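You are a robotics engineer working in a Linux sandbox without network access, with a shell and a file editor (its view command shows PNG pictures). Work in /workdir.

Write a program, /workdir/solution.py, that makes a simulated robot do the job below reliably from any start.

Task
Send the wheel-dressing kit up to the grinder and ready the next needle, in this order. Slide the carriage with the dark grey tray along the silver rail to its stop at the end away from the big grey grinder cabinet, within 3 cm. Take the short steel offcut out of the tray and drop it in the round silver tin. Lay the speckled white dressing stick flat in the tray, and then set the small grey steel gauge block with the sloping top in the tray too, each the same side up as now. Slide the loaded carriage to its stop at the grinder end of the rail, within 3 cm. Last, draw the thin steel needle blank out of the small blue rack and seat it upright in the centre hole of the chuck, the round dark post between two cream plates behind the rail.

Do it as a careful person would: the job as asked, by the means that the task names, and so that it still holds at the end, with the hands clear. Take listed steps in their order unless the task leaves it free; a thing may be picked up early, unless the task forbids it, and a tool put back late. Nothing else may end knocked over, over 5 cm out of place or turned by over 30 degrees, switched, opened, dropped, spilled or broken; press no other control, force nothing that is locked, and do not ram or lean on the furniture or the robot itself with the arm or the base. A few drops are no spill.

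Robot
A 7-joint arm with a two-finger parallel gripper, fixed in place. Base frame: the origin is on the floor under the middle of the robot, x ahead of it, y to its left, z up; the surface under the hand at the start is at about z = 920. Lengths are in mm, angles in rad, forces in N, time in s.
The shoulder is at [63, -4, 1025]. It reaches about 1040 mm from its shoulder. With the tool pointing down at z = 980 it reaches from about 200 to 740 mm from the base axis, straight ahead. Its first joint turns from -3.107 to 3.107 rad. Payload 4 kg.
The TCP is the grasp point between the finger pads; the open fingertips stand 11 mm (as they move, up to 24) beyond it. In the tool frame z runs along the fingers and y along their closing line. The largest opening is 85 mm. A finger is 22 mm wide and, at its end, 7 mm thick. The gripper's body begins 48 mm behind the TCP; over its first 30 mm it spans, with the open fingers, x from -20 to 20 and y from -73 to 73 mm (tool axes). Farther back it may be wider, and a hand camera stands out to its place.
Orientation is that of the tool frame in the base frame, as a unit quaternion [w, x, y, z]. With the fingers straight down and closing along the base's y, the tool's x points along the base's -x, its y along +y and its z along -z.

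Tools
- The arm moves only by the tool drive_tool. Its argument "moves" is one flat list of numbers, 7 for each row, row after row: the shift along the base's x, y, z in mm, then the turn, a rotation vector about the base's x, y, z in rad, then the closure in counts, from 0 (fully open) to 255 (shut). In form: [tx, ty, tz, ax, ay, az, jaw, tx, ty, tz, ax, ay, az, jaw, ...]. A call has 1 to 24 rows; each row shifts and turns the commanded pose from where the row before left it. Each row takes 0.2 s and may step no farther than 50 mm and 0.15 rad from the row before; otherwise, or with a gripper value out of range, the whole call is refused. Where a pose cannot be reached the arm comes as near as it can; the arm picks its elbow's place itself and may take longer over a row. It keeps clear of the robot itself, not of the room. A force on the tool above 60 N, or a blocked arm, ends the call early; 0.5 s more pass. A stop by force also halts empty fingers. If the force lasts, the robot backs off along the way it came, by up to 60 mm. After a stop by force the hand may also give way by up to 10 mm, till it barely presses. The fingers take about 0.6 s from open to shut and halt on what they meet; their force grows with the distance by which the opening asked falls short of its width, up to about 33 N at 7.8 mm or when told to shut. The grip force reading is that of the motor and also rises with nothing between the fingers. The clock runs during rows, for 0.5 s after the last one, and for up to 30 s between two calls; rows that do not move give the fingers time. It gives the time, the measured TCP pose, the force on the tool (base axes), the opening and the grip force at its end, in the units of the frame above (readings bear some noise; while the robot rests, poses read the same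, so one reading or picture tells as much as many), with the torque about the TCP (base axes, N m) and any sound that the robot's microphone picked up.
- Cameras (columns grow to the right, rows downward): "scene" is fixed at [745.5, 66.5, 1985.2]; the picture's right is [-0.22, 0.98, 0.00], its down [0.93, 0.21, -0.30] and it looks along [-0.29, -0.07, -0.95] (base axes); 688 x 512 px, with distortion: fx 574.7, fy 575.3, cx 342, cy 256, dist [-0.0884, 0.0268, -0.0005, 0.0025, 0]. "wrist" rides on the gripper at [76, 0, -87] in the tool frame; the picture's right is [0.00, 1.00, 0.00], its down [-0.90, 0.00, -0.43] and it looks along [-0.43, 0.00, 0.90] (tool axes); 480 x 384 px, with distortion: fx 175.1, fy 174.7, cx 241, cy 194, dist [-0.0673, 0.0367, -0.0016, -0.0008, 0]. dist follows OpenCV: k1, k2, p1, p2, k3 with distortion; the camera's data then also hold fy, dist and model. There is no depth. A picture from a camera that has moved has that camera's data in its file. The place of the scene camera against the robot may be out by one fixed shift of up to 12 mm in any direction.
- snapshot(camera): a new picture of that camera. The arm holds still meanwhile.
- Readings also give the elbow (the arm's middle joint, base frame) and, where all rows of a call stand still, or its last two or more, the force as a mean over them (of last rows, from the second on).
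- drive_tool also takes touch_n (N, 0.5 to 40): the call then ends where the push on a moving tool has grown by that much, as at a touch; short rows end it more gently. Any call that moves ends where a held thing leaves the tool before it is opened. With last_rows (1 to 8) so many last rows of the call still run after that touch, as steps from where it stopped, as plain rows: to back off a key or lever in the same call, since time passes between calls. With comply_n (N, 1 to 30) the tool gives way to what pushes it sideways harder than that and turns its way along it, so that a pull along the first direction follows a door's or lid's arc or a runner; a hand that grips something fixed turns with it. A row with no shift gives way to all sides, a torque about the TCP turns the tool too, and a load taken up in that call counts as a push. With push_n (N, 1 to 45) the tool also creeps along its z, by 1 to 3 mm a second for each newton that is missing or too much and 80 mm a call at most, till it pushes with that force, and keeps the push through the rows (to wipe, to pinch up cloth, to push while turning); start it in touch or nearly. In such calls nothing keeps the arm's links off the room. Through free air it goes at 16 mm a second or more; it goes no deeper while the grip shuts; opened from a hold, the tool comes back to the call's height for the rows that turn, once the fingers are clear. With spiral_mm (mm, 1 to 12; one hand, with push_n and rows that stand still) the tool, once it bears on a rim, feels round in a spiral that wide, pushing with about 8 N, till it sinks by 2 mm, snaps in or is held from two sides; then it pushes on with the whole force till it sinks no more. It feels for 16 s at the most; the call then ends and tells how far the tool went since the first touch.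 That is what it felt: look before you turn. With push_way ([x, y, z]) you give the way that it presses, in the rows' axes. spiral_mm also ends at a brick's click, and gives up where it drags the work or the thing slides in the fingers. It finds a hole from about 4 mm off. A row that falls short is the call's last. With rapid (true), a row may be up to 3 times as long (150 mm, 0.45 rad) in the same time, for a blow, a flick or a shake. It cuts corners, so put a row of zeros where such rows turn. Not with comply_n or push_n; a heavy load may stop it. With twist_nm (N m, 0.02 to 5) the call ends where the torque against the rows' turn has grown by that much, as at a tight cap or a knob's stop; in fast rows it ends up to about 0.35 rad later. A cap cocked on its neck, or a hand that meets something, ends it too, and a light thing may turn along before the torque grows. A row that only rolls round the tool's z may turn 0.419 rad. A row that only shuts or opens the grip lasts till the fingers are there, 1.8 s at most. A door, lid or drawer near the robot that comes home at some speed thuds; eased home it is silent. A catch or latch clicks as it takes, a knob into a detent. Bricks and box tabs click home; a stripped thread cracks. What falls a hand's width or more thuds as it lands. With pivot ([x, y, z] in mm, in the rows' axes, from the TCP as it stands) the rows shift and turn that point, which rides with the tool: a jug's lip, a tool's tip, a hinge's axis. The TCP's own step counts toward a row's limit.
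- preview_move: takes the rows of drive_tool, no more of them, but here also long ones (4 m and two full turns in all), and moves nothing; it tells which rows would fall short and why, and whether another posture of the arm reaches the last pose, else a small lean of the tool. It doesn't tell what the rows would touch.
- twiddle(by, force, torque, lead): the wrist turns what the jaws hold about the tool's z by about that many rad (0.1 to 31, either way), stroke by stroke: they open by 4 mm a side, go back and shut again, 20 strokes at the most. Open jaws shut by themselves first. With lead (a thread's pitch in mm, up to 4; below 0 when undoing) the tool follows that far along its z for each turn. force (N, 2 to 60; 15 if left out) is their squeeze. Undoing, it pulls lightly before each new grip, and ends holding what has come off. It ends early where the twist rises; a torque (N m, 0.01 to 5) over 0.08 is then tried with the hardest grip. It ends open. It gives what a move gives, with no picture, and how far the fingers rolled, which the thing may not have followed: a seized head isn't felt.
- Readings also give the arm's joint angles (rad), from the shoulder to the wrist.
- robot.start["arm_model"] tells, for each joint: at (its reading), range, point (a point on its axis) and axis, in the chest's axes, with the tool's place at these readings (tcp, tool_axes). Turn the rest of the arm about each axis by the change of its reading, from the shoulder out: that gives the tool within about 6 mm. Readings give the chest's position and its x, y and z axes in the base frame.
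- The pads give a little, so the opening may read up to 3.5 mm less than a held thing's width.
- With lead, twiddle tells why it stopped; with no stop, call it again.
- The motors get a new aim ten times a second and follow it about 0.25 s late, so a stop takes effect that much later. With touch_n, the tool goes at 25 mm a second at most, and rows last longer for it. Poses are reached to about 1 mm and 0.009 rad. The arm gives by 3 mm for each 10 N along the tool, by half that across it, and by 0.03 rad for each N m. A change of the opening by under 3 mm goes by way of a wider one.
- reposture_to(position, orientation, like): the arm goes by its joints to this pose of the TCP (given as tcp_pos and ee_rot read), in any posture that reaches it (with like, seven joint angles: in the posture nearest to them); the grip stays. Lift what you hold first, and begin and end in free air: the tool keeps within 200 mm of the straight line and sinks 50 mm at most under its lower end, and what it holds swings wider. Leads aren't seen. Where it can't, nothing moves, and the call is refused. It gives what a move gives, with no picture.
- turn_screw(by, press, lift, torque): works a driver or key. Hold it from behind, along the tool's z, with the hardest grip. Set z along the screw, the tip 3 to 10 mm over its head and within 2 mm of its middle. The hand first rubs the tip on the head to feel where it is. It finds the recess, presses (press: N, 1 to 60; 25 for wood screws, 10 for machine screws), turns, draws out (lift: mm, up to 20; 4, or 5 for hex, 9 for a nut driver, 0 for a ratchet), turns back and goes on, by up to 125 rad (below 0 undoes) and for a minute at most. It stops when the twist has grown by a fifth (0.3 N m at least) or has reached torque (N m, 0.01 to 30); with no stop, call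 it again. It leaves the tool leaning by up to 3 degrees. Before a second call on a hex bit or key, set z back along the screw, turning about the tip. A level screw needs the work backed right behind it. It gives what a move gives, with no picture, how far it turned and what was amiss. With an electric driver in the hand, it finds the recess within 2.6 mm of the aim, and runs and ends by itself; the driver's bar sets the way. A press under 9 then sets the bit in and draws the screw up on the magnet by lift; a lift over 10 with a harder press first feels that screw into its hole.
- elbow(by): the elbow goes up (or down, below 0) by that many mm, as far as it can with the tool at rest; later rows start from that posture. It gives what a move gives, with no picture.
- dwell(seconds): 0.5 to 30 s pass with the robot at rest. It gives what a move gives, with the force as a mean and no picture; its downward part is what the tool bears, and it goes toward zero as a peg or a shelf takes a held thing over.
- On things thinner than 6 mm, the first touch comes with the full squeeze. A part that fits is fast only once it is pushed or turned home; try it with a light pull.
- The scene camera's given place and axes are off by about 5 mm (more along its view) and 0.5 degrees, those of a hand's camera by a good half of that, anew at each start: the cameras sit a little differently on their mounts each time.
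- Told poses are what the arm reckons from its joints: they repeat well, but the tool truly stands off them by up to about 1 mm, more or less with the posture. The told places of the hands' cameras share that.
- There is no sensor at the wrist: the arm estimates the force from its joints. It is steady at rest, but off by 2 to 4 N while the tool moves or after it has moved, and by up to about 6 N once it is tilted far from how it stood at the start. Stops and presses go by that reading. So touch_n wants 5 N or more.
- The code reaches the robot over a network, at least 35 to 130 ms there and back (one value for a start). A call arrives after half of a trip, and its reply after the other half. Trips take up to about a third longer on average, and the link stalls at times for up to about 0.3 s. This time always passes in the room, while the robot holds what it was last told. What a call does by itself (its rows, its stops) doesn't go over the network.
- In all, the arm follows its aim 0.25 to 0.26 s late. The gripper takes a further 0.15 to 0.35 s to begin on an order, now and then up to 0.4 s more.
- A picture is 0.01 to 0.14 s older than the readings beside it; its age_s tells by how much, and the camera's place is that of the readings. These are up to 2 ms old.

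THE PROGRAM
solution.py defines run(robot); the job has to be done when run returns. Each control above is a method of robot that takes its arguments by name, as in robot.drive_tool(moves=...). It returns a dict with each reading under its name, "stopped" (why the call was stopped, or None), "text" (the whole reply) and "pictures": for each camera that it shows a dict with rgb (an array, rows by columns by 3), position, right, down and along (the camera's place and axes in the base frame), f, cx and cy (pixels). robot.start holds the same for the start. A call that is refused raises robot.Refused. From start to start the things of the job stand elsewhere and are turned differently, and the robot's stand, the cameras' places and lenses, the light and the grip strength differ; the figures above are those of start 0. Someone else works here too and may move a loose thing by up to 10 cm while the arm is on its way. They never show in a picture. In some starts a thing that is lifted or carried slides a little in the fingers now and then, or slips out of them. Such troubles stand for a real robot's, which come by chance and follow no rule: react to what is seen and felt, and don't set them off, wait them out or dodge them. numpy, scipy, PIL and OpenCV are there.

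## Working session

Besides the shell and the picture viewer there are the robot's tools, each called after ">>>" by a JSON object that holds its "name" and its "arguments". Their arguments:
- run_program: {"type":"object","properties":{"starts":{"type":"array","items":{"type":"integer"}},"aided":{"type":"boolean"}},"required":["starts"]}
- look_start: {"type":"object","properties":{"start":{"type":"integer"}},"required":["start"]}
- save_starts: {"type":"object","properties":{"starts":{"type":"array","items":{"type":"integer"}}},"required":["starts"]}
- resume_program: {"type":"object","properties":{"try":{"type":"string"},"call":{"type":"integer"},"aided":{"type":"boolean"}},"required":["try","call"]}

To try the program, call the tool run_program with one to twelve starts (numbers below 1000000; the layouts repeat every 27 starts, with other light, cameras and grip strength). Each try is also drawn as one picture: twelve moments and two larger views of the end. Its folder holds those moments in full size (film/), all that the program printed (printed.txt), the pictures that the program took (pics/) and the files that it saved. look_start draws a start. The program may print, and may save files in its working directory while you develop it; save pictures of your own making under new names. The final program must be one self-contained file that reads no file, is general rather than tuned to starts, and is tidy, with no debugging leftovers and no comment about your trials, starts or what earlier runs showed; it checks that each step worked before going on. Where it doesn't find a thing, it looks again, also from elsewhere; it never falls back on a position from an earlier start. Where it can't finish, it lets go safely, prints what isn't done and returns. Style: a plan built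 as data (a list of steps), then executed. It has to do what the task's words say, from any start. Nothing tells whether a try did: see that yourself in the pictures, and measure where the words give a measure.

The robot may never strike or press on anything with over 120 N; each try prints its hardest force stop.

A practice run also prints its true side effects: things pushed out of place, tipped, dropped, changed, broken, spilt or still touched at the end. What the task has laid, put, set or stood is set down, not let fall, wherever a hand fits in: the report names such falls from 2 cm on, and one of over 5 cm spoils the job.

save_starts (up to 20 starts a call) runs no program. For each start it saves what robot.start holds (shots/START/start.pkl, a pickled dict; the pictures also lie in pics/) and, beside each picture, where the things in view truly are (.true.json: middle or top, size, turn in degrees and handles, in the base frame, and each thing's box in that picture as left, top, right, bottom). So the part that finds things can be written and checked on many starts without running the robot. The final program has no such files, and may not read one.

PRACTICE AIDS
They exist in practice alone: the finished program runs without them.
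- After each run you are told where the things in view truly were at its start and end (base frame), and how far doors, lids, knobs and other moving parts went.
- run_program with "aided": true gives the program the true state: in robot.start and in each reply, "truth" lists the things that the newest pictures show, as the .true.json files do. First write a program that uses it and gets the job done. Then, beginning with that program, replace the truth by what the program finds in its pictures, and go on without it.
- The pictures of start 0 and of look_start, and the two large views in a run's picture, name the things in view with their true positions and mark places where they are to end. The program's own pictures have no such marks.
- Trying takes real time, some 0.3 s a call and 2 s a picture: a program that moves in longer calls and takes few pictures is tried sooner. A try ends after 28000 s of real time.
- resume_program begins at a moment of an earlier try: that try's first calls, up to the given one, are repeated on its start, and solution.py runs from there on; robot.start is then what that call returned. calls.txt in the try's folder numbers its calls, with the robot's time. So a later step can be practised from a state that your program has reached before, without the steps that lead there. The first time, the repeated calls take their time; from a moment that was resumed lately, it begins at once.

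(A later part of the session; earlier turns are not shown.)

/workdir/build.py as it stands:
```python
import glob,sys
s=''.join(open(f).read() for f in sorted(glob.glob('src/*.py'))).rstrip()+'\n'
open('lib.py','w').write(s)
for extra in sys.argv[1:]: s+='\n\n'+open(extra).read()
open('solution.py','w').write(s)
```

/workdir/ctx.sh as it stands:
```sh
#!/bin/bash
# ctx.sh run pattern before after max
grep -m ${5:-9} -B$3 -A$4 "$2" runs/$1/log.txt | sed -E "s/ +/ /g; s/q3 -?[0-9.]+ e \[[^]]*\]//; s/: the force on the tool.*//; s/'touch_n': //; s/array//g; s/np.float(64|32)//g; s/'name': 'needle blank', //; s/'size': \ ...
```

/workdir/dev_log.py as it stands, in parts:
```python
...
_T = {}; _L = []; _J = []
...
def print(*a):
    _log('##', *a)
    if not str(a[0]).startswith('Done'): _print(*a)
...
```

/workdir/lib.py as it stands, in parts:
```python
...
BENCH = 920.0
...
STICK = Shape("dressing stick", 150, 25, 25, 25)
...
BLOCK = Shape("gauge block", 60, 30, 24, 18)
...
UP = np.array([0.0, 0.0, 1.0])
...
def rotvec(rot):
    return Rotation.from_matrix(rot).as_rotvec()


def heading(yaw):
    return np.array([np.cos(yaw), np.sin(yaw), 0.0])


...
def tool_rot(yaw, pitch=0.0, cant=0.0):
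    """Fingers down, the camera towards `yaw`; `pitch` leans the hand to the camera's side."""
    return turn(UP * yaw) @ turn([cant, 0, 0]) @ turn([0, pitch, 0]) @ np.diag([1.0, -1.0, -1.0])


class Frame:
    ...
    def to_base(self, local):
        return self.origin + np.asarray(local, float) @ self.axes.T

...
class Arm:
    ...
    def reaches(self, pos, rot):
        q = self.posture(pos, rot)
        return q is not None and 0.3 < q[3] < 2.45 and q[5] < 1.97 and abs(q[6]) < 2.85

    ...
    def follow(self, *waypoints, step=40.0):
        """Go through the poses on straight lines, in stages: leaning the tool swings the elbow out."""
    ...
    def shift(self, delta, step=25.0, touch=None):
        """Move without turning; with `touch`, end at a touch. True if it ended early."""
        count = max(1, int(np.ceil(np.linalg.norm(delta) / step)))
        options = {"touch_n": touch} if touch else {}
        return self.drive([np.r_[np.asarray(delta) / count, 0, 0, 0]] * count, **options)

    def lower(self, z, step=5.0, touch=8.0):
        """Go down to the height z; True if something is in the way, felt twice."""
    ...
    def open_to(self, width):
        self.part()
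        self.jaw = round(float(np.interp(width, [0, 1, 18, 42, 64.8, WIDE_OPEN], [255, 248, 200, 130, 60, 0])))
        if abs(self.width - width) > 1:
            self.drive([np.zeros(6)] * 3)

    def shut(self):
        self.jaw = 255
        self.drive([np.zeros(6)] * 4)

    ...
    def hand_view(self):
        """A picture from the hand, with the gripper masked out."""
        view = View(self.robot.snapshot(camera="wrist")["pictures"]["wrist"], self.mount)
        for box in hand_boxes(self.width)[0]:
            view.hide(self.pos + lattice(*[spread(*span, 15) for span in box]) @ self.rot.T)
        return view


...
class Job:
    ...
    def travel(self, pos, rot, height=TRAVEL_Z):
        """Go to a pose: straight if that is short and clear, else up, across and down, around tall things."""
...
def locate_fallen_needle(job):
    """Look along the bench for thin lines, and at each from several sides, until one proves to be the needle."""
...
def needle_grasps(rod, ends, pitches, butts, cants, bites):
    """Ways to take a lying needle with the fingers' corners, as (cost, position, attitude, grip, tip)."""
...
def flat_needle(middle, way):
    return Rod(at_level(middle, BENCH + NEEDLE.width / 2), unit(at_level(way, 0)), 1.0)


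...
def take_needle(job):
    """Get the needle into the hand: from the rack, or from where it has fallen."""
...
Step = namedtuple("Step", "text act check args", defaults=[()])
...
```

>>> {"name": "run_program", "arguments": {"starts": [79,81,82,83,84,85,86,87], "aided": true}}

```text
start 79: the program ran to its end; ended at 214 s after 128 calls; force stops 0; side effects: none; picture: runs/034_start79/film.png
truly, at the start (base frame, mm): shuttle carriage middle [633.0, -100.0, 978.0], slid to 250.0 (shut 0.0, open 600.0); steel offcut middle [630.0, -120.0, 986.0], turned 0.0 degrees; scrap tin middle [530.0, -178.0, 945.0], turned -176.0 degrees; white dressing stick middle [487.0, 285.0, 932.0], turned -26.0 degrees; shuttle tray top [631.0, -100.0, 984.0], turned -90.0 degrees; angle gauge block middle [376.0, 236.0, 932.0], turned 156.0 degrees; needle blank middle [416.0, 162.0, 986.0], turned -90.0 degrees; index chuck bore top [735.0, 167.0, 1000.0], turned -90.0 degrees; blue needle rack middle [450.0, 164.0, 942.0], turned 0.0 degrees; index chuck middle [735.0, 167.0, 1006.0], turned to 0.0 degrees (shut 0.0, open 240.0); white index wheel middle [704.0, 368.0, 975.0], turned to 0.0 degrees (shut 0.0, open 240.0); needle pallet middle [760.0, -21.0, 1176.0], turned -91.0 degrees; needle pallet middle [761.0, -22.0, 1196.0], turned -90.0 degrees; needle pallet middle [761.0, -23.0, 1155.0], turned -90.0 degrees; needle pallet middle [760.0, -22.0, 1135.0], turned -90.0 degrees; needle pallet middle [761.0, -21.0, 1114.0], turned -91.0 degrees
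truly, at the end (base frame, mm): shuttle carriage middle [633.0, -100.0, 978.0], slid to 250.0 (shut 0.0, open 600.0); steel offcut middle [630.0, -120.0, 986.0], turned 0.0 degrees; scrap tin middle [530.0, -178.0, 945.0], turned -176.0 degrees; white dressing stick middle [487.0, 285.0, 932.0], turned -26.0 degrees; shuttle tray top [631.0, -100.0, 984.0], turned -90.0 degrees; angle gauge block middle [376.0, 236.0, 932.0], turned 156.0 degrees; needle blank middle [735.0, 167.0, 1059.0], turned -103.0 degrees; index chuck bore top [735.0, 167.0, 1000.0], turned -90.0 degrees; blue needle rack middle [451.0, 164.0, 942.0], turned 0.0 degrees; index chuck middle [735.0, 167.0, 1006.0], turned to 0.0 degrees (shut 0.0, open 240.0); needle pallet middle [760.0, -21.0, 1176.0], turned -91.0 degrees; needle pallet middle [760.0, -22.0, 1135.0], turned -90.0 degrees; needle pallet middle [761.0, -23.0, 1155.0], turned -90.0 degrees; needle pallet middle [761.0, -22.0, 1196.0], turned -90.0 degrees; needle pallet middle [761.0, -21.0, 1114.0], turned -91.0 degrees; needle pallet middle [760.0, -23.0, 1094.0], turned -90.0 degrees
truly, parts that move: shuttle carriage slides from 0 (shut) to 600 (open) mm: 250 at the start, 250 to 250 on the way, 250 at the end; index chuck turns from 0 (shut) to 240 (open) degrees: 0 at the start, 0 to 0 on the way, 0 at the end; white index wheel turns from 0 (shut) to 240 (open) degrees: 0 at the start, 0 to 0 on the way, 0 at the end
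DROP at [ 545.1  179.4 1079.7]
seat the needle in the chuck: the needle slipped out of the fingers

start 81: the program ran to its end; ended at 218 s after 124 calls; force stops 0; side effects: none; picture: runs/034_start81/film.png
truly, at the start (base frame, mm): shuttle carriage middle [633.0, -150.0, 978.0], slid to 250.0 (shut 0.0, open 600.0); steel offcut middle [630.0, -170.0, 986.0], turned 0.0 degrees; scrap tin middle [359.0, -264.0, 945.0], turned -109.0 degrees; white dressing stick middle [429.0, 349.0, 932.0], turned -175.0 degrees; shuttle tray top [631.0, -150.0, 984.0], turned -90.0 degrees; angle gauge block middle [420.0, 100.0, 932.0], turned -128.0 degrees; needle blank middle [416.0, 6.0, 986.0], turned -90.0 degrees; index chuck bore top [735.0, 117.0, 1000.0], turned -90.0 degrees; blue needle rack middle [450.0, 8.0, 942.0], turned 0.0 degrees; white index wheel middle [704.0, 318.0, 975.0], turned to 0.0 degrees (shut 0.0, open 240.0); banded card pack middle [452.0, 595.0, 957.0], turned -90.0 degrees; card holder middle [450.0, 595.0, 950.0], turned -90.0 degrees; index chuck middle [735.0, 117.0, 1006.0], turned to 0.0 degrees (shut 0.0, open 240.0)
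truly, at the end (base frame, mm): shuttle carriage middle [633.0, -150.0, 978.0], slid to 250.0 (shut 0.0, open 600.0); steel offcut middle [630.0, -170.0, 986.0], turned 0.0 degrees; scrap tin middle [359.0, -264.0, 945.0], turned -109.0 degrees; white dressing stick middle [429.0, 349.0, 932.0], turned -175.0 degrees; shuttle tray top [631.0, -150.0, 984.0], turned -90.0 degrees; angle gauge block middle [420.0, 100.0, 932.0], turned -128.0 degrees; needle blank middle [734.0, 118.0, 1059.0], turned 178.0 degrees; index chuck bore top [735.0, 117.0, 1000.0], turned -90.0 degrees; blue needle rack middle [451.0, 8.0, 942.0], turned 0.0 degrees; index chuck middle [735.0, 117.0, 1006.0], turned to 0.0 degrees (shut 0.0, open 240.0); needle pallet middle [760.0, -71.0, 1176.0], turned -91.0 degrees; needle pallet middle [760.0, -72.0, 1135.0], turned -90.0 degrees; needle pallet middle [761.0, -73.0, 1155.0], turned -90.0 degrees; needle pallet middle [761.0, -72.0, 1196.0], turned -90.0 degrees; needle pallet middle [761.0, -71.0, 1114.0], turned -91.0 degrees; needle pallet middle [760.0, -73.0, 1094.0], turned -90.0 degrees
truly, parts that move: shuttle carriage slides from 0 (shut) to 600 (open) mm: 250 at the start, 250 to 250 on the way, 250 at the end; white index wheel turns from 0 (shut) to 240 (open) degrees: 0 at the start, 0 to 0 on the way, 0 at the end; index chuck turns from 0 (shut) to 240 (open) degrees: 0 at the start, 0 to 0 on the way, 0 at the end; speed switch turns from 0 (shut) to 90 (open) degrees: 0 at the start, 0 to 0 on the way, 0 at the end
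DROP at [ 538.4   87.1 1079.3]
seat the needle in the chuck: the needle slipped out of the fingers
ELBOW 93 [186.9, -237.9, 1348.1]

start 82: the program ran to its end; ended at 285 s after 182 calls; force stops 0; side effects: none; picture: runs/034_start82/film.png
truly, at the start (base frame, mm): shuttle carriage middle [533.0, -150.0, 978.0], slid to 250.0 (shut 0.0, open 600.0); steel offcut middle [530.0, -170.0, 986.0], turned 0.0 degrees; scrap tin middle [324.0, -78.0, 945.0], turned 114.0 degrees; white dressing stick middle [293.0, 183.0, 932.0], turned 98.0 degrees; shuttle tray top [531.0, -150.0, 984.0], turned -90.0 degrees; angle gauge block middle [457.0, 426.0, 932.0], turned 3.0 degrees; needle blank middle [349.0, 48.0, 986.0], turned -90.0 degrees; index chuck bore top [635.0, 117.0, 1000.0], turned -90.0 degrees; blue needle rack middle [383.0, 50.0, 942.0], turned 0.0 degrees; index chuck middle [635.0, 117.0, 1006.0], turned to 0.0 degrees (shut 0.0, open 240.0); white index wheel middle [604.0, 318.0, 975.0], turned to 0.0 degrees (shut 0.0, open 240.0); needle pallet middle [661.0, -72.0, 1196.0], turned -90.0 degrees; needle pallet middle [660.0, -71.0, 1176.0], turned -90.0 degrees; needle pallet middle [661.0, -73.0, 1155.0], turned -89.0 degrees; needle pallet middle [660.0, -72.0, 1135.0], turned -90.0 degrees; needle pallet middle [661.0, -71.0, 1114.0], turned -91.0 degrees
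truly, at the end (base frame, mm): shuttle carriage middle [533.0, -150.0, 978.0], slid to 250.0 (shut 0.0, open 600.0); steel offcut middle [530.0, -170.0, 986.0], turned 0.0 degrees; scrap tin middle [324.0, -78.0, 945.0], turned 114.0 degrees; white dressing stick middle [293.0, 183.0, 932.0], turned 98.0 degrees; shuttle tray top [531.0, -150.0, 984.0], turned -90.0 degrees; angle gauge block middle [457.0, 426.0, 932.0], turned 3.0 degrees; needle blank middle [635.0, 115.0, 1059.0], turned 13.0 degrees; index chuck bore top [635.0, 117.0, 1000.0], turned -90.0 degrees; blue needle rack middle [384.0, 51.0, 942.0], turned -1.0 degrees; index chuck middle [635.0, 117.0, 1006.0], turned to 0.0 degrees (shut 0.0, open 240.0); needle pallet middle [660.0, -71.0, 1176.0], turned -90.0 degrees; needle pallet middle [660.0, -72.0, 1135.0], turned -90.0 degrees; needle pallet middle [661.0, -73.0, 1155.0], turned -89.0 degrees; needle pallet middle [661.0, -72.0, 1196.0], turned -90.0 degrees; needle pallet middle [661.0, -71.0, 1114.0], turned -91.0 degrees; needle pallet middle [660.0, -73.0, 1094.0], turned -90.0 degrees
truly, parts that move: shuttle carriage slides from 0 (shut) to 600 (open) mm: 250 at the start, 250 to 250 on the way, 250 at the end; index chuck turns from 0 (shut) to 240 (open) degrees: 0 at the start, 0 to 0 on the way, 0 at the end; white index wheel turns from 0 (shut) to 240 (open) degrees: 0 at the start, 0 to 0 on the way, 0 at the end
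DROP at [ 477.6  114.4 1080.7]
seat the needle in the chuck: the needle slipped out of the fingers
seat the needle in the chuck: the fingers did not close on the needle

start 83: the program ran to its end; ended at 810 s after 471 calls; force stops 0; side effects: none; picture: runs/034_start83/film.png
truly, at the start (base frame, mm): shuttle carriage middle [583.0, -100.0, 978.0], slid to 250.0 (shut 0.0, open 600.0); steel offcut middle [580.0, -120.0, 986.0], turned 0.0 degrees; scrap tin middle [451.0, -137.0, 945.0], turned 16.0 degrees; white dressing stick middle [444.0, 212.0, 932.0], turned -108.0 degrees; shuttle tray top [581.0, -100.0, 984.0], turned -90.0 degrees; angle gauge block middle [428.0, 393.0, 932.0], turned -85.0 degrees; needle blank middle [366.0, 62.0, 986.0], turned -90.0 degrees; index chuck bore top [685.0, 167.0, 1000.0], turned -90.0 degrees; blue needle rack middle [400.0, 64.0, 942.0], turned 0.0 degrees; needle pallet middle [711.0, -22.0, 1196.0], turned -90.0 degrees; needle pallet middle [710.0, -21.0, 1176.0], turned -91.0 degrees; needle pallet middle [711.0, -23.0, 1155.0], turned -90.0 degrees; needle pallet middle [710.0, -22.0, 1135.0], turned -90.0 degrees; needle pallet middle [711.0, -21.0, 1114.0], turned -91.0 degrees; needle pallet middle [710.0, -23.0, 1094.0], turned -90.0 degrees; needle pallet middle [711.0, -22.0, 1073.0], turned -90.0 degrees
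truly, at the end (base frame, mm): shuttle carriage middle [583.0, -100.0, 978.0], slid to 250.0 (shut 0.0, open 600.0); steel offcut middle [580.0, -120.0, 986.0], turned 0.0 degrees; scrap tin middle [451.0, -137.0, 945.0], turned 16.0 degrees; white dressing stick middle [444.0, 212.0, 932.0], turned -108.0 degrees; shuttle tray top [581.0, -100.0, 984.0], turned -90.0 degrees; angle gauge block middle [428.0, 393.0, 932.0], turned -85.0 degrees; needle blank middle [427.0, 345.0, 933.0], turned 174.0 degrees; index chuck bore top [685.0, 167.0, 1000.0], turned -90.0 degrees; blue needle rack middle [400.0, 65.0, 942.0], turned -1.0 degrees; index chuck middle [685.0, 167.0, 1006.0], turned to 0.0 degrees (shut 0.0, open 240.0); needle pallet middle [710.0, -21.0, 1176.0], turned -91.0 degrees; needle pallet middle [710.0, -22.0, 1135.0], turned -90.0 degrees; needle pallet middle [711.0, -22.0, 1196.0], turned -90.0 degrees; needle pallet middle [711.0, -21.0, 1114.0], turned -91.0 degrees; white index wheel middle [654.0, 368.0, 975.0], turned to 0.0 degrees (shut 0.0, open 240.0); needle pallet middle [710.0, -23.0, 1094.0], turned -90.0 degrees
truly, parts that move: shuttle carriage slides from 0 (shut) to 600 (open) mm: 250 at the start, 250 to 250 on the way, 250 at the end; index chuck turns from 0 (shut) to 240 (open) degrees: 0 at the start, 0 to 0 on the way, 0 at the end; white index wheel turns from 0 (shut) to 240 (open) degrees: 0 at the start, 0 to 0 on the way, 0 at the end
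DROP at [ 489.7  139.8 1080.7]
seat the needle in the chuck: the needle slipped out of the fingers
seat the needle in the chuck: the needle does not come to lie flat and free
seat the needle in the chuck: the needle does not come to lie flat and free
seat the needle in the chuck: the needle does not come to lie flat and free
seat the needle in the chuck: the needle does not come to lie flat and free
seat the needle in the chuck: the needle does not come to lie flat and free
Not done: seat the needle in the chuck; take the hand away

start 84: the program ran to its end; ended at 219 s after 125 calls; force stops 0; side effects: none; picture: runs/034_start84/film.png
truly, at the start (base frame, mm): shuttle carriage middle [583.0, -100.0, 978.0], slid to 250.0 (shut 0.0, open 600.0); steel offcut middle [580.0, -120.0, 986.0], turned 0.0 degrees; scrap tin middle [320.0, -244.0, 945.0], turned 57.0 degrees; white dressing stick middle [372.0, 202.0, 932.0], turned 155.0 degrees; shuttle tray top [581.0, -100.0, 984.0], turned -90.0 degrees; angle gauge block middle [356.0, 412.0, 932.0], turned -156.0 degrees; needle blank middle [366.0, 59.0, 986.0], turned -90.0 degrees; index chuck bore top [685.0, 167.0, 1000.0], turned -90.0 degrees; blue needle rack middle [400.0, 61.0, 942.0], turned 0.0 degrees
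truly, at the end (base frame, mm): shuttle carriage middle [583.0, -100.0, 978.0], slid to 250.0 (shut 0.0, open 600.0); steel offcut middle [580.0, -120.0, 986.0], turned 0.0 degrees; scrap tin middle [320.0, -244.0, 945.0], turned 57.0 degrees; white dressing stick middle [372.0, 202.0, 932.0], turned 155.0 degrees; shuttle tray top [581.0, -100.0, 984.0], turned -90.0 degrees; angle gauge block middle [356.0, 412.0, 932.0], turned -156.0 degrees; needle blank middle [683.0, 168.0, 1059.0], turned -94.0 degrees; index chuck bore top [685.0, 167.0, 1000.0], turned -90.0 degrees; blue needle rack middle [401.0, 63.0, 942.0], turned -2.0 degrees; index chuck middle [685.0, 167.0, 1006.0], turned to 0.0 degrees (shut 0.0, open 240.0); needle pallet middle [710.0, -21.0, 1176.0], turned -91.0 degrees; needle pallet middle [710.0, -22.0, 1135.0], turned -90.0 degrees; needle pallet middle [711.0, -23.0, 1155.0], turned -90.0 degrees; needle pallet middle [711.0, -22.0, 1196.0], turned -90.0 degrees; needle pallet middle [711.0, -21.0, 1114.0], turned -91.0 degrees; needle pallet middle [710.0, -23.0, 1094.0], turned -90.0 degrees
truly, parts that move: shuttle carriage slides from 0 (shut) to 600 (open) mm: 250 at the start, 250 to 250 on the way, 250 at the end; index chuck turns from 0 (shut) to 240 (open) degrees: 0 at the start, 0 to 0 on the way, 0 at the end; white index wheel turns from 0 (shut) to 240 (open) degrees: 0 at the start, 0 to 0 on the way, 0 at the end
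DROP at [ 530.1  164.1 1079.6]
seat the needle in the chuck: the needle slipped out of the fingers

start 85: the program ran to its end; ended at 122 s after 73 calls; force stops 0; side effects: none; picture: runs/034_start85/film.png
truly, at the start (base frame, mm): shuttle carriage middle [583.0, -100.0, 978.0], slid to 250.0 (shut 0.0, open 600.0); steel offcut middle [580.0, -120.0, 986.0], turned 0.0 degrees; scrap tin middle [426.0, -40.0, 945.0], turned 10.0 degrees; white dressing stick middle [307.0, 295.0, 932.0], turned -92.0 degrees; shuttle tray top [581.0, -100.0, 984.0], turned -90.0 degrees; angle gauge block middle [477.0, 345.0, 932.0], turned -85.0 degrees; needle blank middle [366.0, 52.0, 986.0], turned -90.0 degrees; index chuck bore top [685.0, 167.0, 1000.0], turned -90.0 degrees; blue needle rack middle [400.0, 54.0, 942.0], turned 0.0 degrees; needle pallet middle [710.0, -21.0, 1176.0], turned -90.0 degrees; needle pallet middle [711.0, -22.0, 1196.0], turned -90.0 degrees; needle pallet middle [711.0, -23.0, 1155.0], turned -89.0 degrees; needle pallet middle [710.0, -22.0, 1135.0], turned -90.0 degrees; needle pallet middle [711.0, -21.0, 1114.0], turned -91.0 degrees; needle pallet middle [710.0, -23.0, 1094.0], turned -90.0 degrees; index chuck middle [685.0, 167.0, 1006.0], turned to 0.0 degrees (shut 0.0, open 240.0)
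truly, at the end (base frame, mm): shuttle carriage middle [583.0, -100.0, 978.0], slid to 250.0 (shut 0.0, open 600.0); steel offcut middle [580.0, -120.0, 986.0], turned 0.0 degrees; scrap tin middle [351.0, -73.0, 945.0], turned 13.0 degrees; white dressing stick middle [307.0, 295.0, 932.0], turned -92.0 degrees; shuttle tray top [581.0, -100.0, 984.0], turned -90.0 degrees; angle gauge block middle [477.0, 345.0, 932.0], turned -85.0 degrees; needle blank middle [685.0, 167.0, 1059.0], turned -89.0 degrees; index chuck bore top [685.0, 167.0, 1000.0], turned -90.0 degrees; blue needle rack middle [400.0, 54.0, 942.0], turned 0.0 degrees; index chuck middle [685.0, 167.0, 1006.0], turned to 0.0 degrees (shut 0.0, open 240.0); needle pallet middle [710.0, -21.0, 1176.0], turned -90.0 degrees; needle pallet middle [710.0, -22.0, 1135.0], turned -90.0 degrees; needle pallet middle [711.0, -23.0, 1155.0], turned -89.0 degrees; needle pallet middle [711.0, -22.0, 1196.0], turned -90.0 degrees; needle pallet middle [711.0, -21.0, 1114.0], turned -91.0 degrees; needle pallet middle [710.0, -23.0, 1094.0], turned -90.0 degrees
truly, parts that move: shuttle carriage slides from 0 (shut) to 600 (open) mm: 250 at the start, 250 to 250 on the way, 250 at the end; index chuck turns from 0 (shut) to 240 (open) degrees: 0 at the start, 0 to 0 on the way, 0 at the end; white index wheel turns from 0 (shut) to 240 (open) degrees: 0 at the start, 0 to 0 on the way, 0 at the end
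DROP at [ 448.2  109.1 1081.4]
seat the needle in the chuck: the needle slipped out of the fingers

start 86: the program ran to its end; ended at 379 s after 235 calls; force stops 0; side effects: none; picture: runs/034_start86/film.png
truly, at the start (base frame, mm): shuttle carriage middle [583.0, -100.0, 978.0], slid to 250.0 (shut 0.0, open 600.0); steel offcut middle [580.0, -120.0, 986.0], turned 0.0 degrees; scrap tin middle [400.0, -89.0, 945.0], turned -78.0 degrees; white dressing stick middle [496.0, 375.0, 932.0], turned 99.0 degrees; shuttle tray top [581.0, -100.0, 984.0], turned -90.0 degrees; angle gauge block middle [363.0, 308.0, 932.0], turned -178.0 degrees; needle blank middle [406.0, 98.0, 986.0], turned -90.0 degrees; index chuck bore top [685.0, 167.0, 1000.0], turned -90.0 degrees; mode switch middle [165.0, -373.0, 1000.0], turned to 0.0 degrees (shut 0.0, open 90.0); needle pallet middle [710.0, -21.0, 1176.0], turned -91.0 degrees; needle pallet middle [711.0, -22.0, 1196.0], turned -90.0 degrees; needle pallet middle [711.0, -23.0, 1155.0], turned -90.0 degrees; needle pallet middle [710.0, -22.0, 1135.0], turned -90.0 degrees; needle pallet middle [711.0, -21.0, 1114.0], turned -91.0 degrees; needle pallet middle [710.0, -23.0, 1094.0], turned -90.0 degrees; sponge middle [712.0, -300.0, 936.0]
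truly, at the end (base frame, mm): shuttle carriage middle [583.0, -100.0, 978.0], slid to 250.0 (shut 0.0, open 600.0); steel offcut middle [580.0, -120.0, 986.0], turned 0.0 degrees; scrap tin middle [400.0, -89.0, 945.0], turned -78.0 degrees; white dressing stick middle [496.0, 375.0, 932.0], turned 99.0 degrees; shuttle tray top [581.0, -100.0, 984.0], turned -90.0 degrees; angle gauge block middle [363.0, 308.0, 932.0], turned -178.0 degrees; needle blank middle [506.0, 90.0, 922.0], turned 8.0 degrees; index chuck bore top [685.0, 167.0, 1000.0], turned -90.0 degrees; blue needle rack middle [440.0, 100.0, 942.0], turned 0.0 degrees; index chuck middle [685.0, 167.0, 1006.0], turned to 0.0 degrees (shut 0.0, open 240.0); needle pallet middle [710.0, -21.0, 1176.0], turned -91.0 degrees; needle pallet middle [710.0, -22.0, 1135.0], turned -90.0 degrees; needle pallet middle [711.0, -23.0, 1155.0], turned -90.0 degrees; needle pallet middle [711.0, -22.0, 1196.0], turned -90.0 degrees; needle pallet middle [711.0, -21.0, 1114.0], turned -91.0 degrees; needle pallet middle [710.0, -23.0, 1094.0], turned -90.0 degrees
truly, parts that move: shuttle carriage slides from 0 (shut) to 600 (open) mm: 250 at the start, 250 to 250 on the way, 250 at the end; mode switch turns from 0 (shut) to 90 (open) degrees: 0 at the start, 0 to 0 on the way, 0 at the end; start button slides from 0 (shut) to 4 (open) mm: -0 at the start, -0 to -0 on the way, -0 at the end; speed switch turns from 0 (shut) to 90 (open) degrees: 0 at the start, 0 to 0 on the way, 0 at the end; index chuck turns from 0 (shut) to 240 (open) degrees: 0 at the start, 0 to 0 on the way, 0 at the end; white index wheel turns from 0 (shut) to 240 (open) degrees: 0 at the start, 0 to 0 on the way, 0 at the end
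DROP at [ 530.6  164.6 1080.2]
seat the needle in the chuck: the needle slipped out of the fingers
seat the needle in the chuck: the fingers did not close on the needle
seat the needle in the chuck: the fingers met something beside the needle
seat the needle in the chuck: the fingers met something beside the needle
seat the needle in the chuck: the fingers met something beside the needle
seat the needle in the chuck: the fingers met something beside the needle
Not done: seat the needle in the chuck; take the hand away

start 87: the program ran to its end; ended at 139 s after 76 calls; force stops 0; side effects: none; picture: runs/034_start87/film.png
truly, at the start (base frame, mm): shuttle carriage middle [583.0, -150.0, 978.0], slid to 250.0 (shut 0.0, open 600.0); steel offcut middle [580.0, -170.0, 986.0], turned 0.0 degrees; scrap tin middle [351.0, -3.0, 945.0], turned 104.0 degrees; white dressing stick middle [346.0, 313.0, 932.0], turned -160.0 degrees; shuttle tray top [581.0, -150.0, 984.0], turned -90.0 degrees; angle gauge block middle [469.0, 544.0, 932.0], turned 119.0 degrees; needle blank middle [366.0, 109.0, 986.0], turned -90.0 degrees; index chuck bore top [685.0, 117.0, 1000.0], turned -90.0 degrees; blue needle rack middle [400.0, 111.0, 942.0], turned 0.0 degrees; needle pallet middle [710.0, -71.0, 1176.0], turned -90.0 degrees; needle pallet middle [711.0, -72.0, 1196.0], turned -90.0 degrees; needle pallet middle [711.0, -73.0, 1155.0], turned -89.0 degrees; needle pallet middle [710.0, -72.0, 1135.0], turned -90.0 degrees; needle pallet middle [711.0, -71.0, 1114.0], turned -91.0 degrees; needle pallet middle [710.0, -73.0, 1094.0], turned -90.0 degrees; needle pallet middle [711.0, -72.0, 1073.0], turned -90.0 degrees
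truly, at the end (base frame, mm): shuttle carriage middle [583.0, -150.0, 978.0], slid to 250.0 (shut 0.0, open 600.0); steel offcut middle [580.0, -170.0, 986.0], turned 0.0 degrees; scrap tin middle [351.0, -3.0, 945.0], turned 104.0 degrees; white dressing stick middle [346.0, 313.0, 932.0], turned -160.0 degrees; shuttle tray top [581.0, -150.0, 984.0], turned -90.0 degrees; angle gauge block middle [469.0, 544.0, 932.0], turned 119.0 degrees; needle blank middle [683.0, 116.0, 1059.0], turned -98.0 degrees; index chuck bore top [685.0, 117.0, 1000.0], turned -90.0 degrees; blue needle rack middle [400.0, 112.0, 942.0], turned -1.0 degrees; index chuck middle [685.0, 117.0, 1006.0], turned to 0.0 degrees (shut 0.0, open 240.0); needle pallet middle [710.0, -71.0, 1176.0], turned -90.0 degrees; needle pallet middle [710.0, -72.0, 1135.0], turned -90.0 degrees; needle pallet middle [711.0, -73.0, 1155.0], turned -89.0 degrees; needle pallet middle [711.0, -72.0, 1196.0], turned -90.0 degrees; needle pallet middle [711.0, -71.0, 1114.0], turned -91.0 degrees; white index wheel middle [654.0, 318.0, 975.0], turned to 0.0 degrees (shut 0.0, open 240.0)
truly, parts that move: shuttle carriage slides from 0 (shut) to 600 (open) mm: 250 at the start, 250 to 250 on the way, 250 at the end; index chuck turns from 0 (shut) to 240 (open) degrees: 0 at the start, 0 to 0 on the way, 0 at the end; white index wheel turns from 0 (shut) to 240 (open) degrees: 0 at the start, 0 to 0 on the way, 0 at the end
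DROP at [ 433.3  120.7 1080.3]
seat the needle in the chuck: the needle slipped out of the fingers
```

```bash
cd /workdir && ./ctx.sh 034_start86 fit_needle 0 8 2; echo; grep "saw" runs/034_start83/log.txt | head -12; ./ctx.sh 034_start83 fit_needle 0 0 3; grep -B8 fit_needle runs/034_start86/log.txt | grep snap | head -6 | tr '\n' ' '
```

```text
 fit_needle Rod(middle=([498.08, 88.38, 923.66]), way=([ 0.17, -0.98, -0.04]), score=(0.7103474)) {'centre': [498.0, 89.0, 922.0], 'yaw': 10.0, 'tilt': 90, 'foot_top_z': [920.0, 923.0]}
70 drive 3 [0. 0. 0.] 200 [546.4, 146.9, 1080.6] F [-1.2, -1.8, 0.2] w 18.0  
71 drive 4 [-32.5 -78.5 24.4] 200 [514.3, 67.9, 1105.4] F [-0.5, -1.7, 1.0] w 18.0  
72 drive 2 [-11.2 -25.7 -0.4] 200 [503.4, 42.3, 1104.5] F [-2.0, -1.8, -0.3] w 18.0  
73 drive 4 [ -0.3 -0.1 -113.4] 200 [502.5, 42.8, 991.0] F [-1.2, -2.0, -0.3] w 18.0  
74 drive 8 [ 0. 0. -36.9] 200 {8.0} [502.9, 42.1, 954.4] F [-0.8, -2.9, 1.1] w 18.0  
75 drive 15 [ 0. 0. -14.3] 200 {6} [502.5, 41.8, 946.7] F [-1.6, -0.4, 2.4] w 18.0  stopped in row 12
76 drive 6 [ 0. 0. -6.] 200 {6} [502.5, 41.9, 946.7] F [-0.7, 0.1, 1.6] w 18.0  stopped in row 5
77 drive 4 [0. 0. 0.] 255 [502.0, 42.4, 947.8] F [-1.6, -1.0, 0.9] w 0.0  stopped in row 3: the held thing left the tool; the commande
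--
 fit_needle Rod(middle=([505.86, 89.65, 923.71]), way=([ 0.13, -0.99, -0.01]), score=(0.91286266)) {'centre': [506.0, 90.0, 922.0], 'yaw': 8.0, 'tilt': 90, 'foot_top_z': [920.0, 923.0]}
112 drive 3 [0. 0. 0.] 200 [559.5, 20.3, 1110.4] F [-0.9, -1.2, 0.2] w 18.0  
113 drive 21 [-70. 19.3 -4.5] 200 [490.1, 39.2, 1106.0] F [-1.9, -3.6, 0.0] w 18.0  
114 drive 6 [18.9 4.1 -1. ] 200 [509.3, 42.2, 1104.8] F [-1.2, -2.5, -0.5] w 18.0  
115 drive 4 [ -0.3 1.1 -113.7] 200 [508.8, 43.8, 991.1] F [-0.2, -2.2, 0.9] w 18.0  
116 drive 8 [ 0. 0. -37.] 200 {8.0} [509.1, 43.4, 955.4] F [-0.2, -1.5, 2.2] w 18.0  
117 drive 16 [ 0. 0. -15.3] 200 {6} [509.0, 43.7, 955.4] F [-0.7, -0.5, 1.3] w 18.0  stopped in row 4
118 drive 6 [ 0. 0. -6.] 200 {6} [509.2, 43.7, 955.4] F [-1.7, -1.1, 1.3] w 18.0  stopped in row 4
## seat the needle in the chuck: the fingers met something beside the needle

    saw tin [ 451.9 -135.7  920. ] 180 0.86 err [0.9 1.3]
    saw rack [401.8  66.8 920. ] 180 0.85 err [1.8 2.8]
    saw tin [ 452.3 -130.1  920. ] 180 0.81 err [1.3 6.9]
    saw dressing stick [445.4 214.  920. ] 72 0.85 err [1.4 2. ]
    saw gauge block [429.8 395.6 920. ] 2 0.83 err [1.8 2.6]
    saw tin [ 450.4 -141.   920. ] 180 0.84 err [-0.6 -4. ]
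    saw dressing stick [441.6 209.7 920. ] 73 0.84 err [-2.4 -2.3]
    saw gauge block [424.9 391.2 920. ] 8 0.84 err [-3.1 -1.8]
    saw card pack [397. 644. 920.] 91 0.68 err [-5. -1.]
    saw rack [401.8  65.6 920. ] 179 0.82 err [1.8 1.6]
    saw rack [398.6  65.8 920. ] 1 0.82 err [-1.4  1.8]
    saw rack [401.4  66.3 920. ] 179 0.85 err [1.4 1.3]
 fit_needle Rod(middle=([506.63, 98.97, 940.53]), way=([ 0.93, -0.01, 0.36]), score=(0.89966744)) {'centre': [507.0, 98.0, 944.0], 'yaw': -96.0, 'tilt': 68, 'foot_top_z': [920.0, 968.0]}
--
 fit_needle Rod(middle=([428.09, 345.33, 933.08]), way=([ 0.03, -0.97, -0.23]), score=(0.80141693)) {'centre': [428.0, 346.0, 933.0], 'yaw': 172.0, 'tilt': 101, 'foot_top_z': [919.0, 948.0]}
--
 fit_needle Rod(middle=([426.21, 345.51, 931.22]), way=([ 0. , -0.98, -0.19]), score=(0.7886984)) {'centre': [426.0, 346.0, 933.0], 'yaw': 148.0, 'tilt': 101, 'foot_top_z': [920.0, 947.0]}
65 snap wrist 67 snap wrist 69 snap wrist 105 snap wrist 107 snap wrist 109 snap wrist 
```

```bash
cd /workdir && cat > dev_press.py <<'E'
def _press(job):
    arm = job.arm; rng = np.random.default_rng(int(arm.robot.start['pictures']['scene']['position'][2] * 10))
    take_needle(job)
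    pos = job.rail.to_base([-150, 230, BENCH + 120]); job.travel(pos, tool_rot(job.rail.yaw + np.pi / 2, 0.45))
    arm.lower(BENCH + 60, 2, 5); arm.follow((arm.pos + [0, -22, -2], arm.rot)); arm.open_to(40); arm.shift(UP * 60)
    job.things.pop(STICK, None); job.things.pop(BLOCK, None)
    rod = locate_fallen_needle(job); res = {}
    for k in range(24):
        press = (0, 1.2, 2.4)[k % 3]; pitch = (1.15, 0.7)[k // 3 % 2]; aside = rng.uniform(-4, 4)
        rod = flat_needle(rod.middle, rod.way * np.sign(rod.way[1]))
        opts = [o for o in needle_grasps(rod, (-1, 1), [pitch], [60], [0], [1.5]) if arm.reaches(o[1], o[2])]
        _, pos, rot, grip, tip = min(opts, key=lambda o: o[0] + np.linalg.norm(rotvec(o[2] @ arm.rot.T)))
        pos = pos + rot[:, 1] * aside
        arm.open_to(18); arm.follow((pos + UP * 25, rot))
        arm.lower(pos[2] + 8) or arm.lower(pos[2] - 6, 1.0, 6); z = arm.pos[2]
        if press: arm.shift(-UP * press)
        arm.shut(); z2 = arm.pos[2]; w = arm.width; arm.shift(UP * 12, 6); ok = arm.width > 0.4
        res.setdefault((press, pitch), []).append('%s%.1f/%.1f' % ('' if ok else 'X', z2 - z, arm.width))
        arm.lower(z + 0.5, 3); arm.open_to(14); arm.shift(UP * 25)
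        if ok: rod = rod._replace(middle=rod.middle + rot[:, 1] * aside)
        else:
            arm.hand_view(); t = _T['needle blank']; rod = flat_needle(t['centre'], heading(np.radians(t['yaw'] + 90)) if 0 else rod.way)
    for k in sorted(res): print(k, *res[k])
def _clear(job):
    pass
PLAN = [PLAN[0], PLAN[1], PLAN[3], PLAN[4], Step('press', _press, lambda job: True)]
ATTEMPTS = 2
E
python3 build.py dev_log.py dev_press.py && python3 -c "import solution"
```

```text
(no output)
```

>>> {"name": "run_program", "arguments": {"starts": [81,84], "aided": true}}

```text
start 81: the program ran to its end; ended at 588 s after 363 calls; force stops 0; side effects: none; picture: runs/035_start81/film.png
truly, at the start (base frame, mm): shuttle carriage middle [633.0, -150.0, 978.0], slid to 250.0 (shut 0.0, open 600.0); steel offcut middle [630.0, -170.0, 986.0], turned 0.0 degrees; scrap tin middle [359.0, -264.0, 945.0], turned -109.0 degrees; white dressing stick middle [429.0, 349.0, 932.0], turned -175.0 degrees; shuttle tray top [631.0, -150.0, 984.0], turned -90.0 degrees; angle gauge block middle [420.0, 100.0, 932.0], turned -128.0 degrees; needle blank middle [416.0, 6.0, 986.0], turned -90.0 degrees; index chuck bore top [735.0, 117.0, 1000.0], turned -90.0 degrees; blue needle rack middle [450.0, 8.0, 942.0], turned 0.0 degrees; white index wheel middle [704.0, 318.0, 975.0], turned to 0.0 degrees (shut 0.0, open 240.0); banded card pack middle [452.0, 595.0, 957.0], turned -90.0 degrees; card holder middle [450.0, 595.0, 950.0], turned -90.0 degrees; index chuck middle [735.0, 117.0, 1006.0], turned to 0.0 degrees (shut 0.0, open 240.0)
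truly, at the end (base frame, mm): shuttle carriage middle [633.0, 200.0, 978.0], slid to 600.0 (shut 0.0, open 600.0); steel offcut middle [630.0, 180.0, 986.0], turned 0.0 degrees; scrap tin middle [359.0, -264.0, 945.0], turned -109.0 degrees; white dressing stick middle [610.0, 225.0, 996.0], turned 90.0 degrees; shuttle tray top [631.0, 200.0, 984.0], turned -90.0 degrees; angle gauge block middle [641.0, 122.0, 996.0], turned -90.0 degrees; needle blank middle [491.0, 265.0, 922.0], turned -3.0 degrees; index chuck bore top [735.0, 117.0, 1000.0], turned -90.0 degrees; white index wheel middle [704.0, 318.0, 975.0], turned to 0.0 degrees (shut 0.0, open 240.0); blue needle rack middle [451.0, 8.0, 942.0], turned 0.0 degrees; index chuck middle [735.0, 117.0, 1006.0], turned to 0.0 degrees (shut 0.0, open 240.0); banded card pack middle [452.0, 595.0, 957.0], turned -90.0 degrees; card holder middle [450.0, 595.0, 950.0], turned -90.0 degrees; needle pallet middle [761.0, -71.0, 992.0], turned -91.0 degrees; needle pallet middle [761.0, -72.0, 951.0], turned -90.0 degrees; needle pallet middle [760.0, -71.0, 930.0], turned -91.0 degrees
truly, parts that move: shuttle carriage slides from 0 (shut) to 600 (open) mm: 250 at the start, 250 to 600 on the way, 600 at the end; white index wheel turns from 0 (shut) to 240 (open) degrees: 0 at the start, 0 to 0 on the way, 0 at the end; index chuck turns from 0 (shut) to 240 (open) degrees: 0 at the start, 0 to 0 on the way, 0 at the end; speed switch turns from 0 (shut) to 90 (open) degrees: 0 at the start, 0 to 0 on the way, 0 at the end
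(0, 0.7) -0.1/3.2 0.0/3.2 0.2/3.2 0.2/3.2
(0, 1.15) 0.1/2.9 0.1/2.9 0.0/3.2 0.1/2.9
(1.2, 0.7) -0.1/3.2 -0.1/3.2 -0.1/3.2 -0.1/3.2
(1.2, 1.15) -0.1/3.2 0.0/2.9 -0.1/3.2 X0.1/0.0
(2.4, 0.7) -0.2/3.2 -0.4/3.2 -0.2/3.2 0.0/3.2
(2.4, 1.15) -0.1/3.2 -0.2/3.2 -0.3/3.2 -0.1/2.9

start 84: the program ran to its end; ended at 603 s after 363 calls; force stops 0; side effects: none; picture: runs/035_start84/film.png
truly, at the start (base frame, mm): shuttle carriage middle [583.0, -100.0, 978.0], slid to 250.0 (shut 0.0, open 600.0); steel offcut middle [580.0, -120.0, 986.0], turned 0.0 degrees; scrap tin middle [320.0, -244.0, 945.0], turned 57.0 degrees; white dressing stick middle [372.0, 202.0, 932.0], turned 155.0 degrees; shuttle tray top [581.0, -100.0, 984.0], turned -90.0 degrees; angle gauge block middle [356.0, 412.0, 932.0], turned -156.0 degrees; needle blank middle [366.0, 59.0, 986.0], turned -90.0 degrees; index chuck bore top [685.0, 167.0, 1000.0], turned -90.0 degrees; blue needle rack middle [400.0, 61.0, 942.0], turned 0.0 degrees
truly, at the end (base frame, mm): shuttle carriage middle [583.0, 250.0, 978.0], slid to 600.0 (shut 0.0, open 600.0); steel offcut middle [580.0, 230.0, 986.0], turned 0.0 degrees; scrap tin middle [320.0, -244.0, 945.0], turned 57.0 degrees; white dressing stick middle [562.0, 274.0, 996.0], turned 90.0 degrees; shuttle tray top [581.0, 250.0, 984.0], turned -90.0 degrees; angle gauge block middle [592.0, 171.0, 996.0], turned 90.0 degrees; needle blank middle [446.0, 319.0, 922.0], turned -4.0 degrees; index chuck bore top [685.0, 167.0, 1000.0], turned -90.0 degrees; white index wheel middle [654.0, 368.0, 975.0], turned to 0.0 degrees (shut 0.0, open 240.0); blue needle rack middle [400.0, 60.0, 942.0], turned 1.0 degrees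; index chuck middle [685.0, 167.0, 1006.0], turned to 0.0 degrees (shut 0.0, open 240.0); banded card pack middle [402.0, 645.0, 957.0], turned -90.0 degrees; card holder middle [400.0, 645.0, 950.0], turned -90.0 degrees; needle pallet middle [711.0, -21.0, 992.0], turned -91.0 degrees; needle pallet middle [711.0, -22.0, 951.0], turned -90.0 degrees; needle pallet middle [710.0, -21.0, 930.0], turned -91.0 degrees
truly, parts that move: shuttle carriage slides from 0 (shut) to 600 (open) mm: 250 at the start, 250 to 600 on the way, 600 at the end; index chuck turns from 0 (shut) to 240 (open) degrees: 0 at the start, 0 to 0 on the way, 0 at the end; white index wheel turns from 0 (shut) to 240 (open) degrees: 0 at the start, 0 to 0 on the way, 0 at the end
(0, 0.7) 0.0/3.2 0.0/3.2 0.1/3.2 0.1/3.2
(0, 1.15) X2.5/0.0 0.2/2.9 X2.5/0.0 X2.5/0.0
(1.2, 0.7) -0.1/3.2 0.0/3.2 0.0/3.2 -0.1/3.2
(1.2, 1.15) 0.1/2.9 -0.3/3.2 0.0/2.9 -0.1/3.2
(2.4, 0.7) -0.1/3.2 -0.2/3.2 -0.2/3.2 -0.1/3.2
(2.4, 1.15) -0.1/3.2 -0.1/2.9 -0.1/3.2 -0.2/3.2
```

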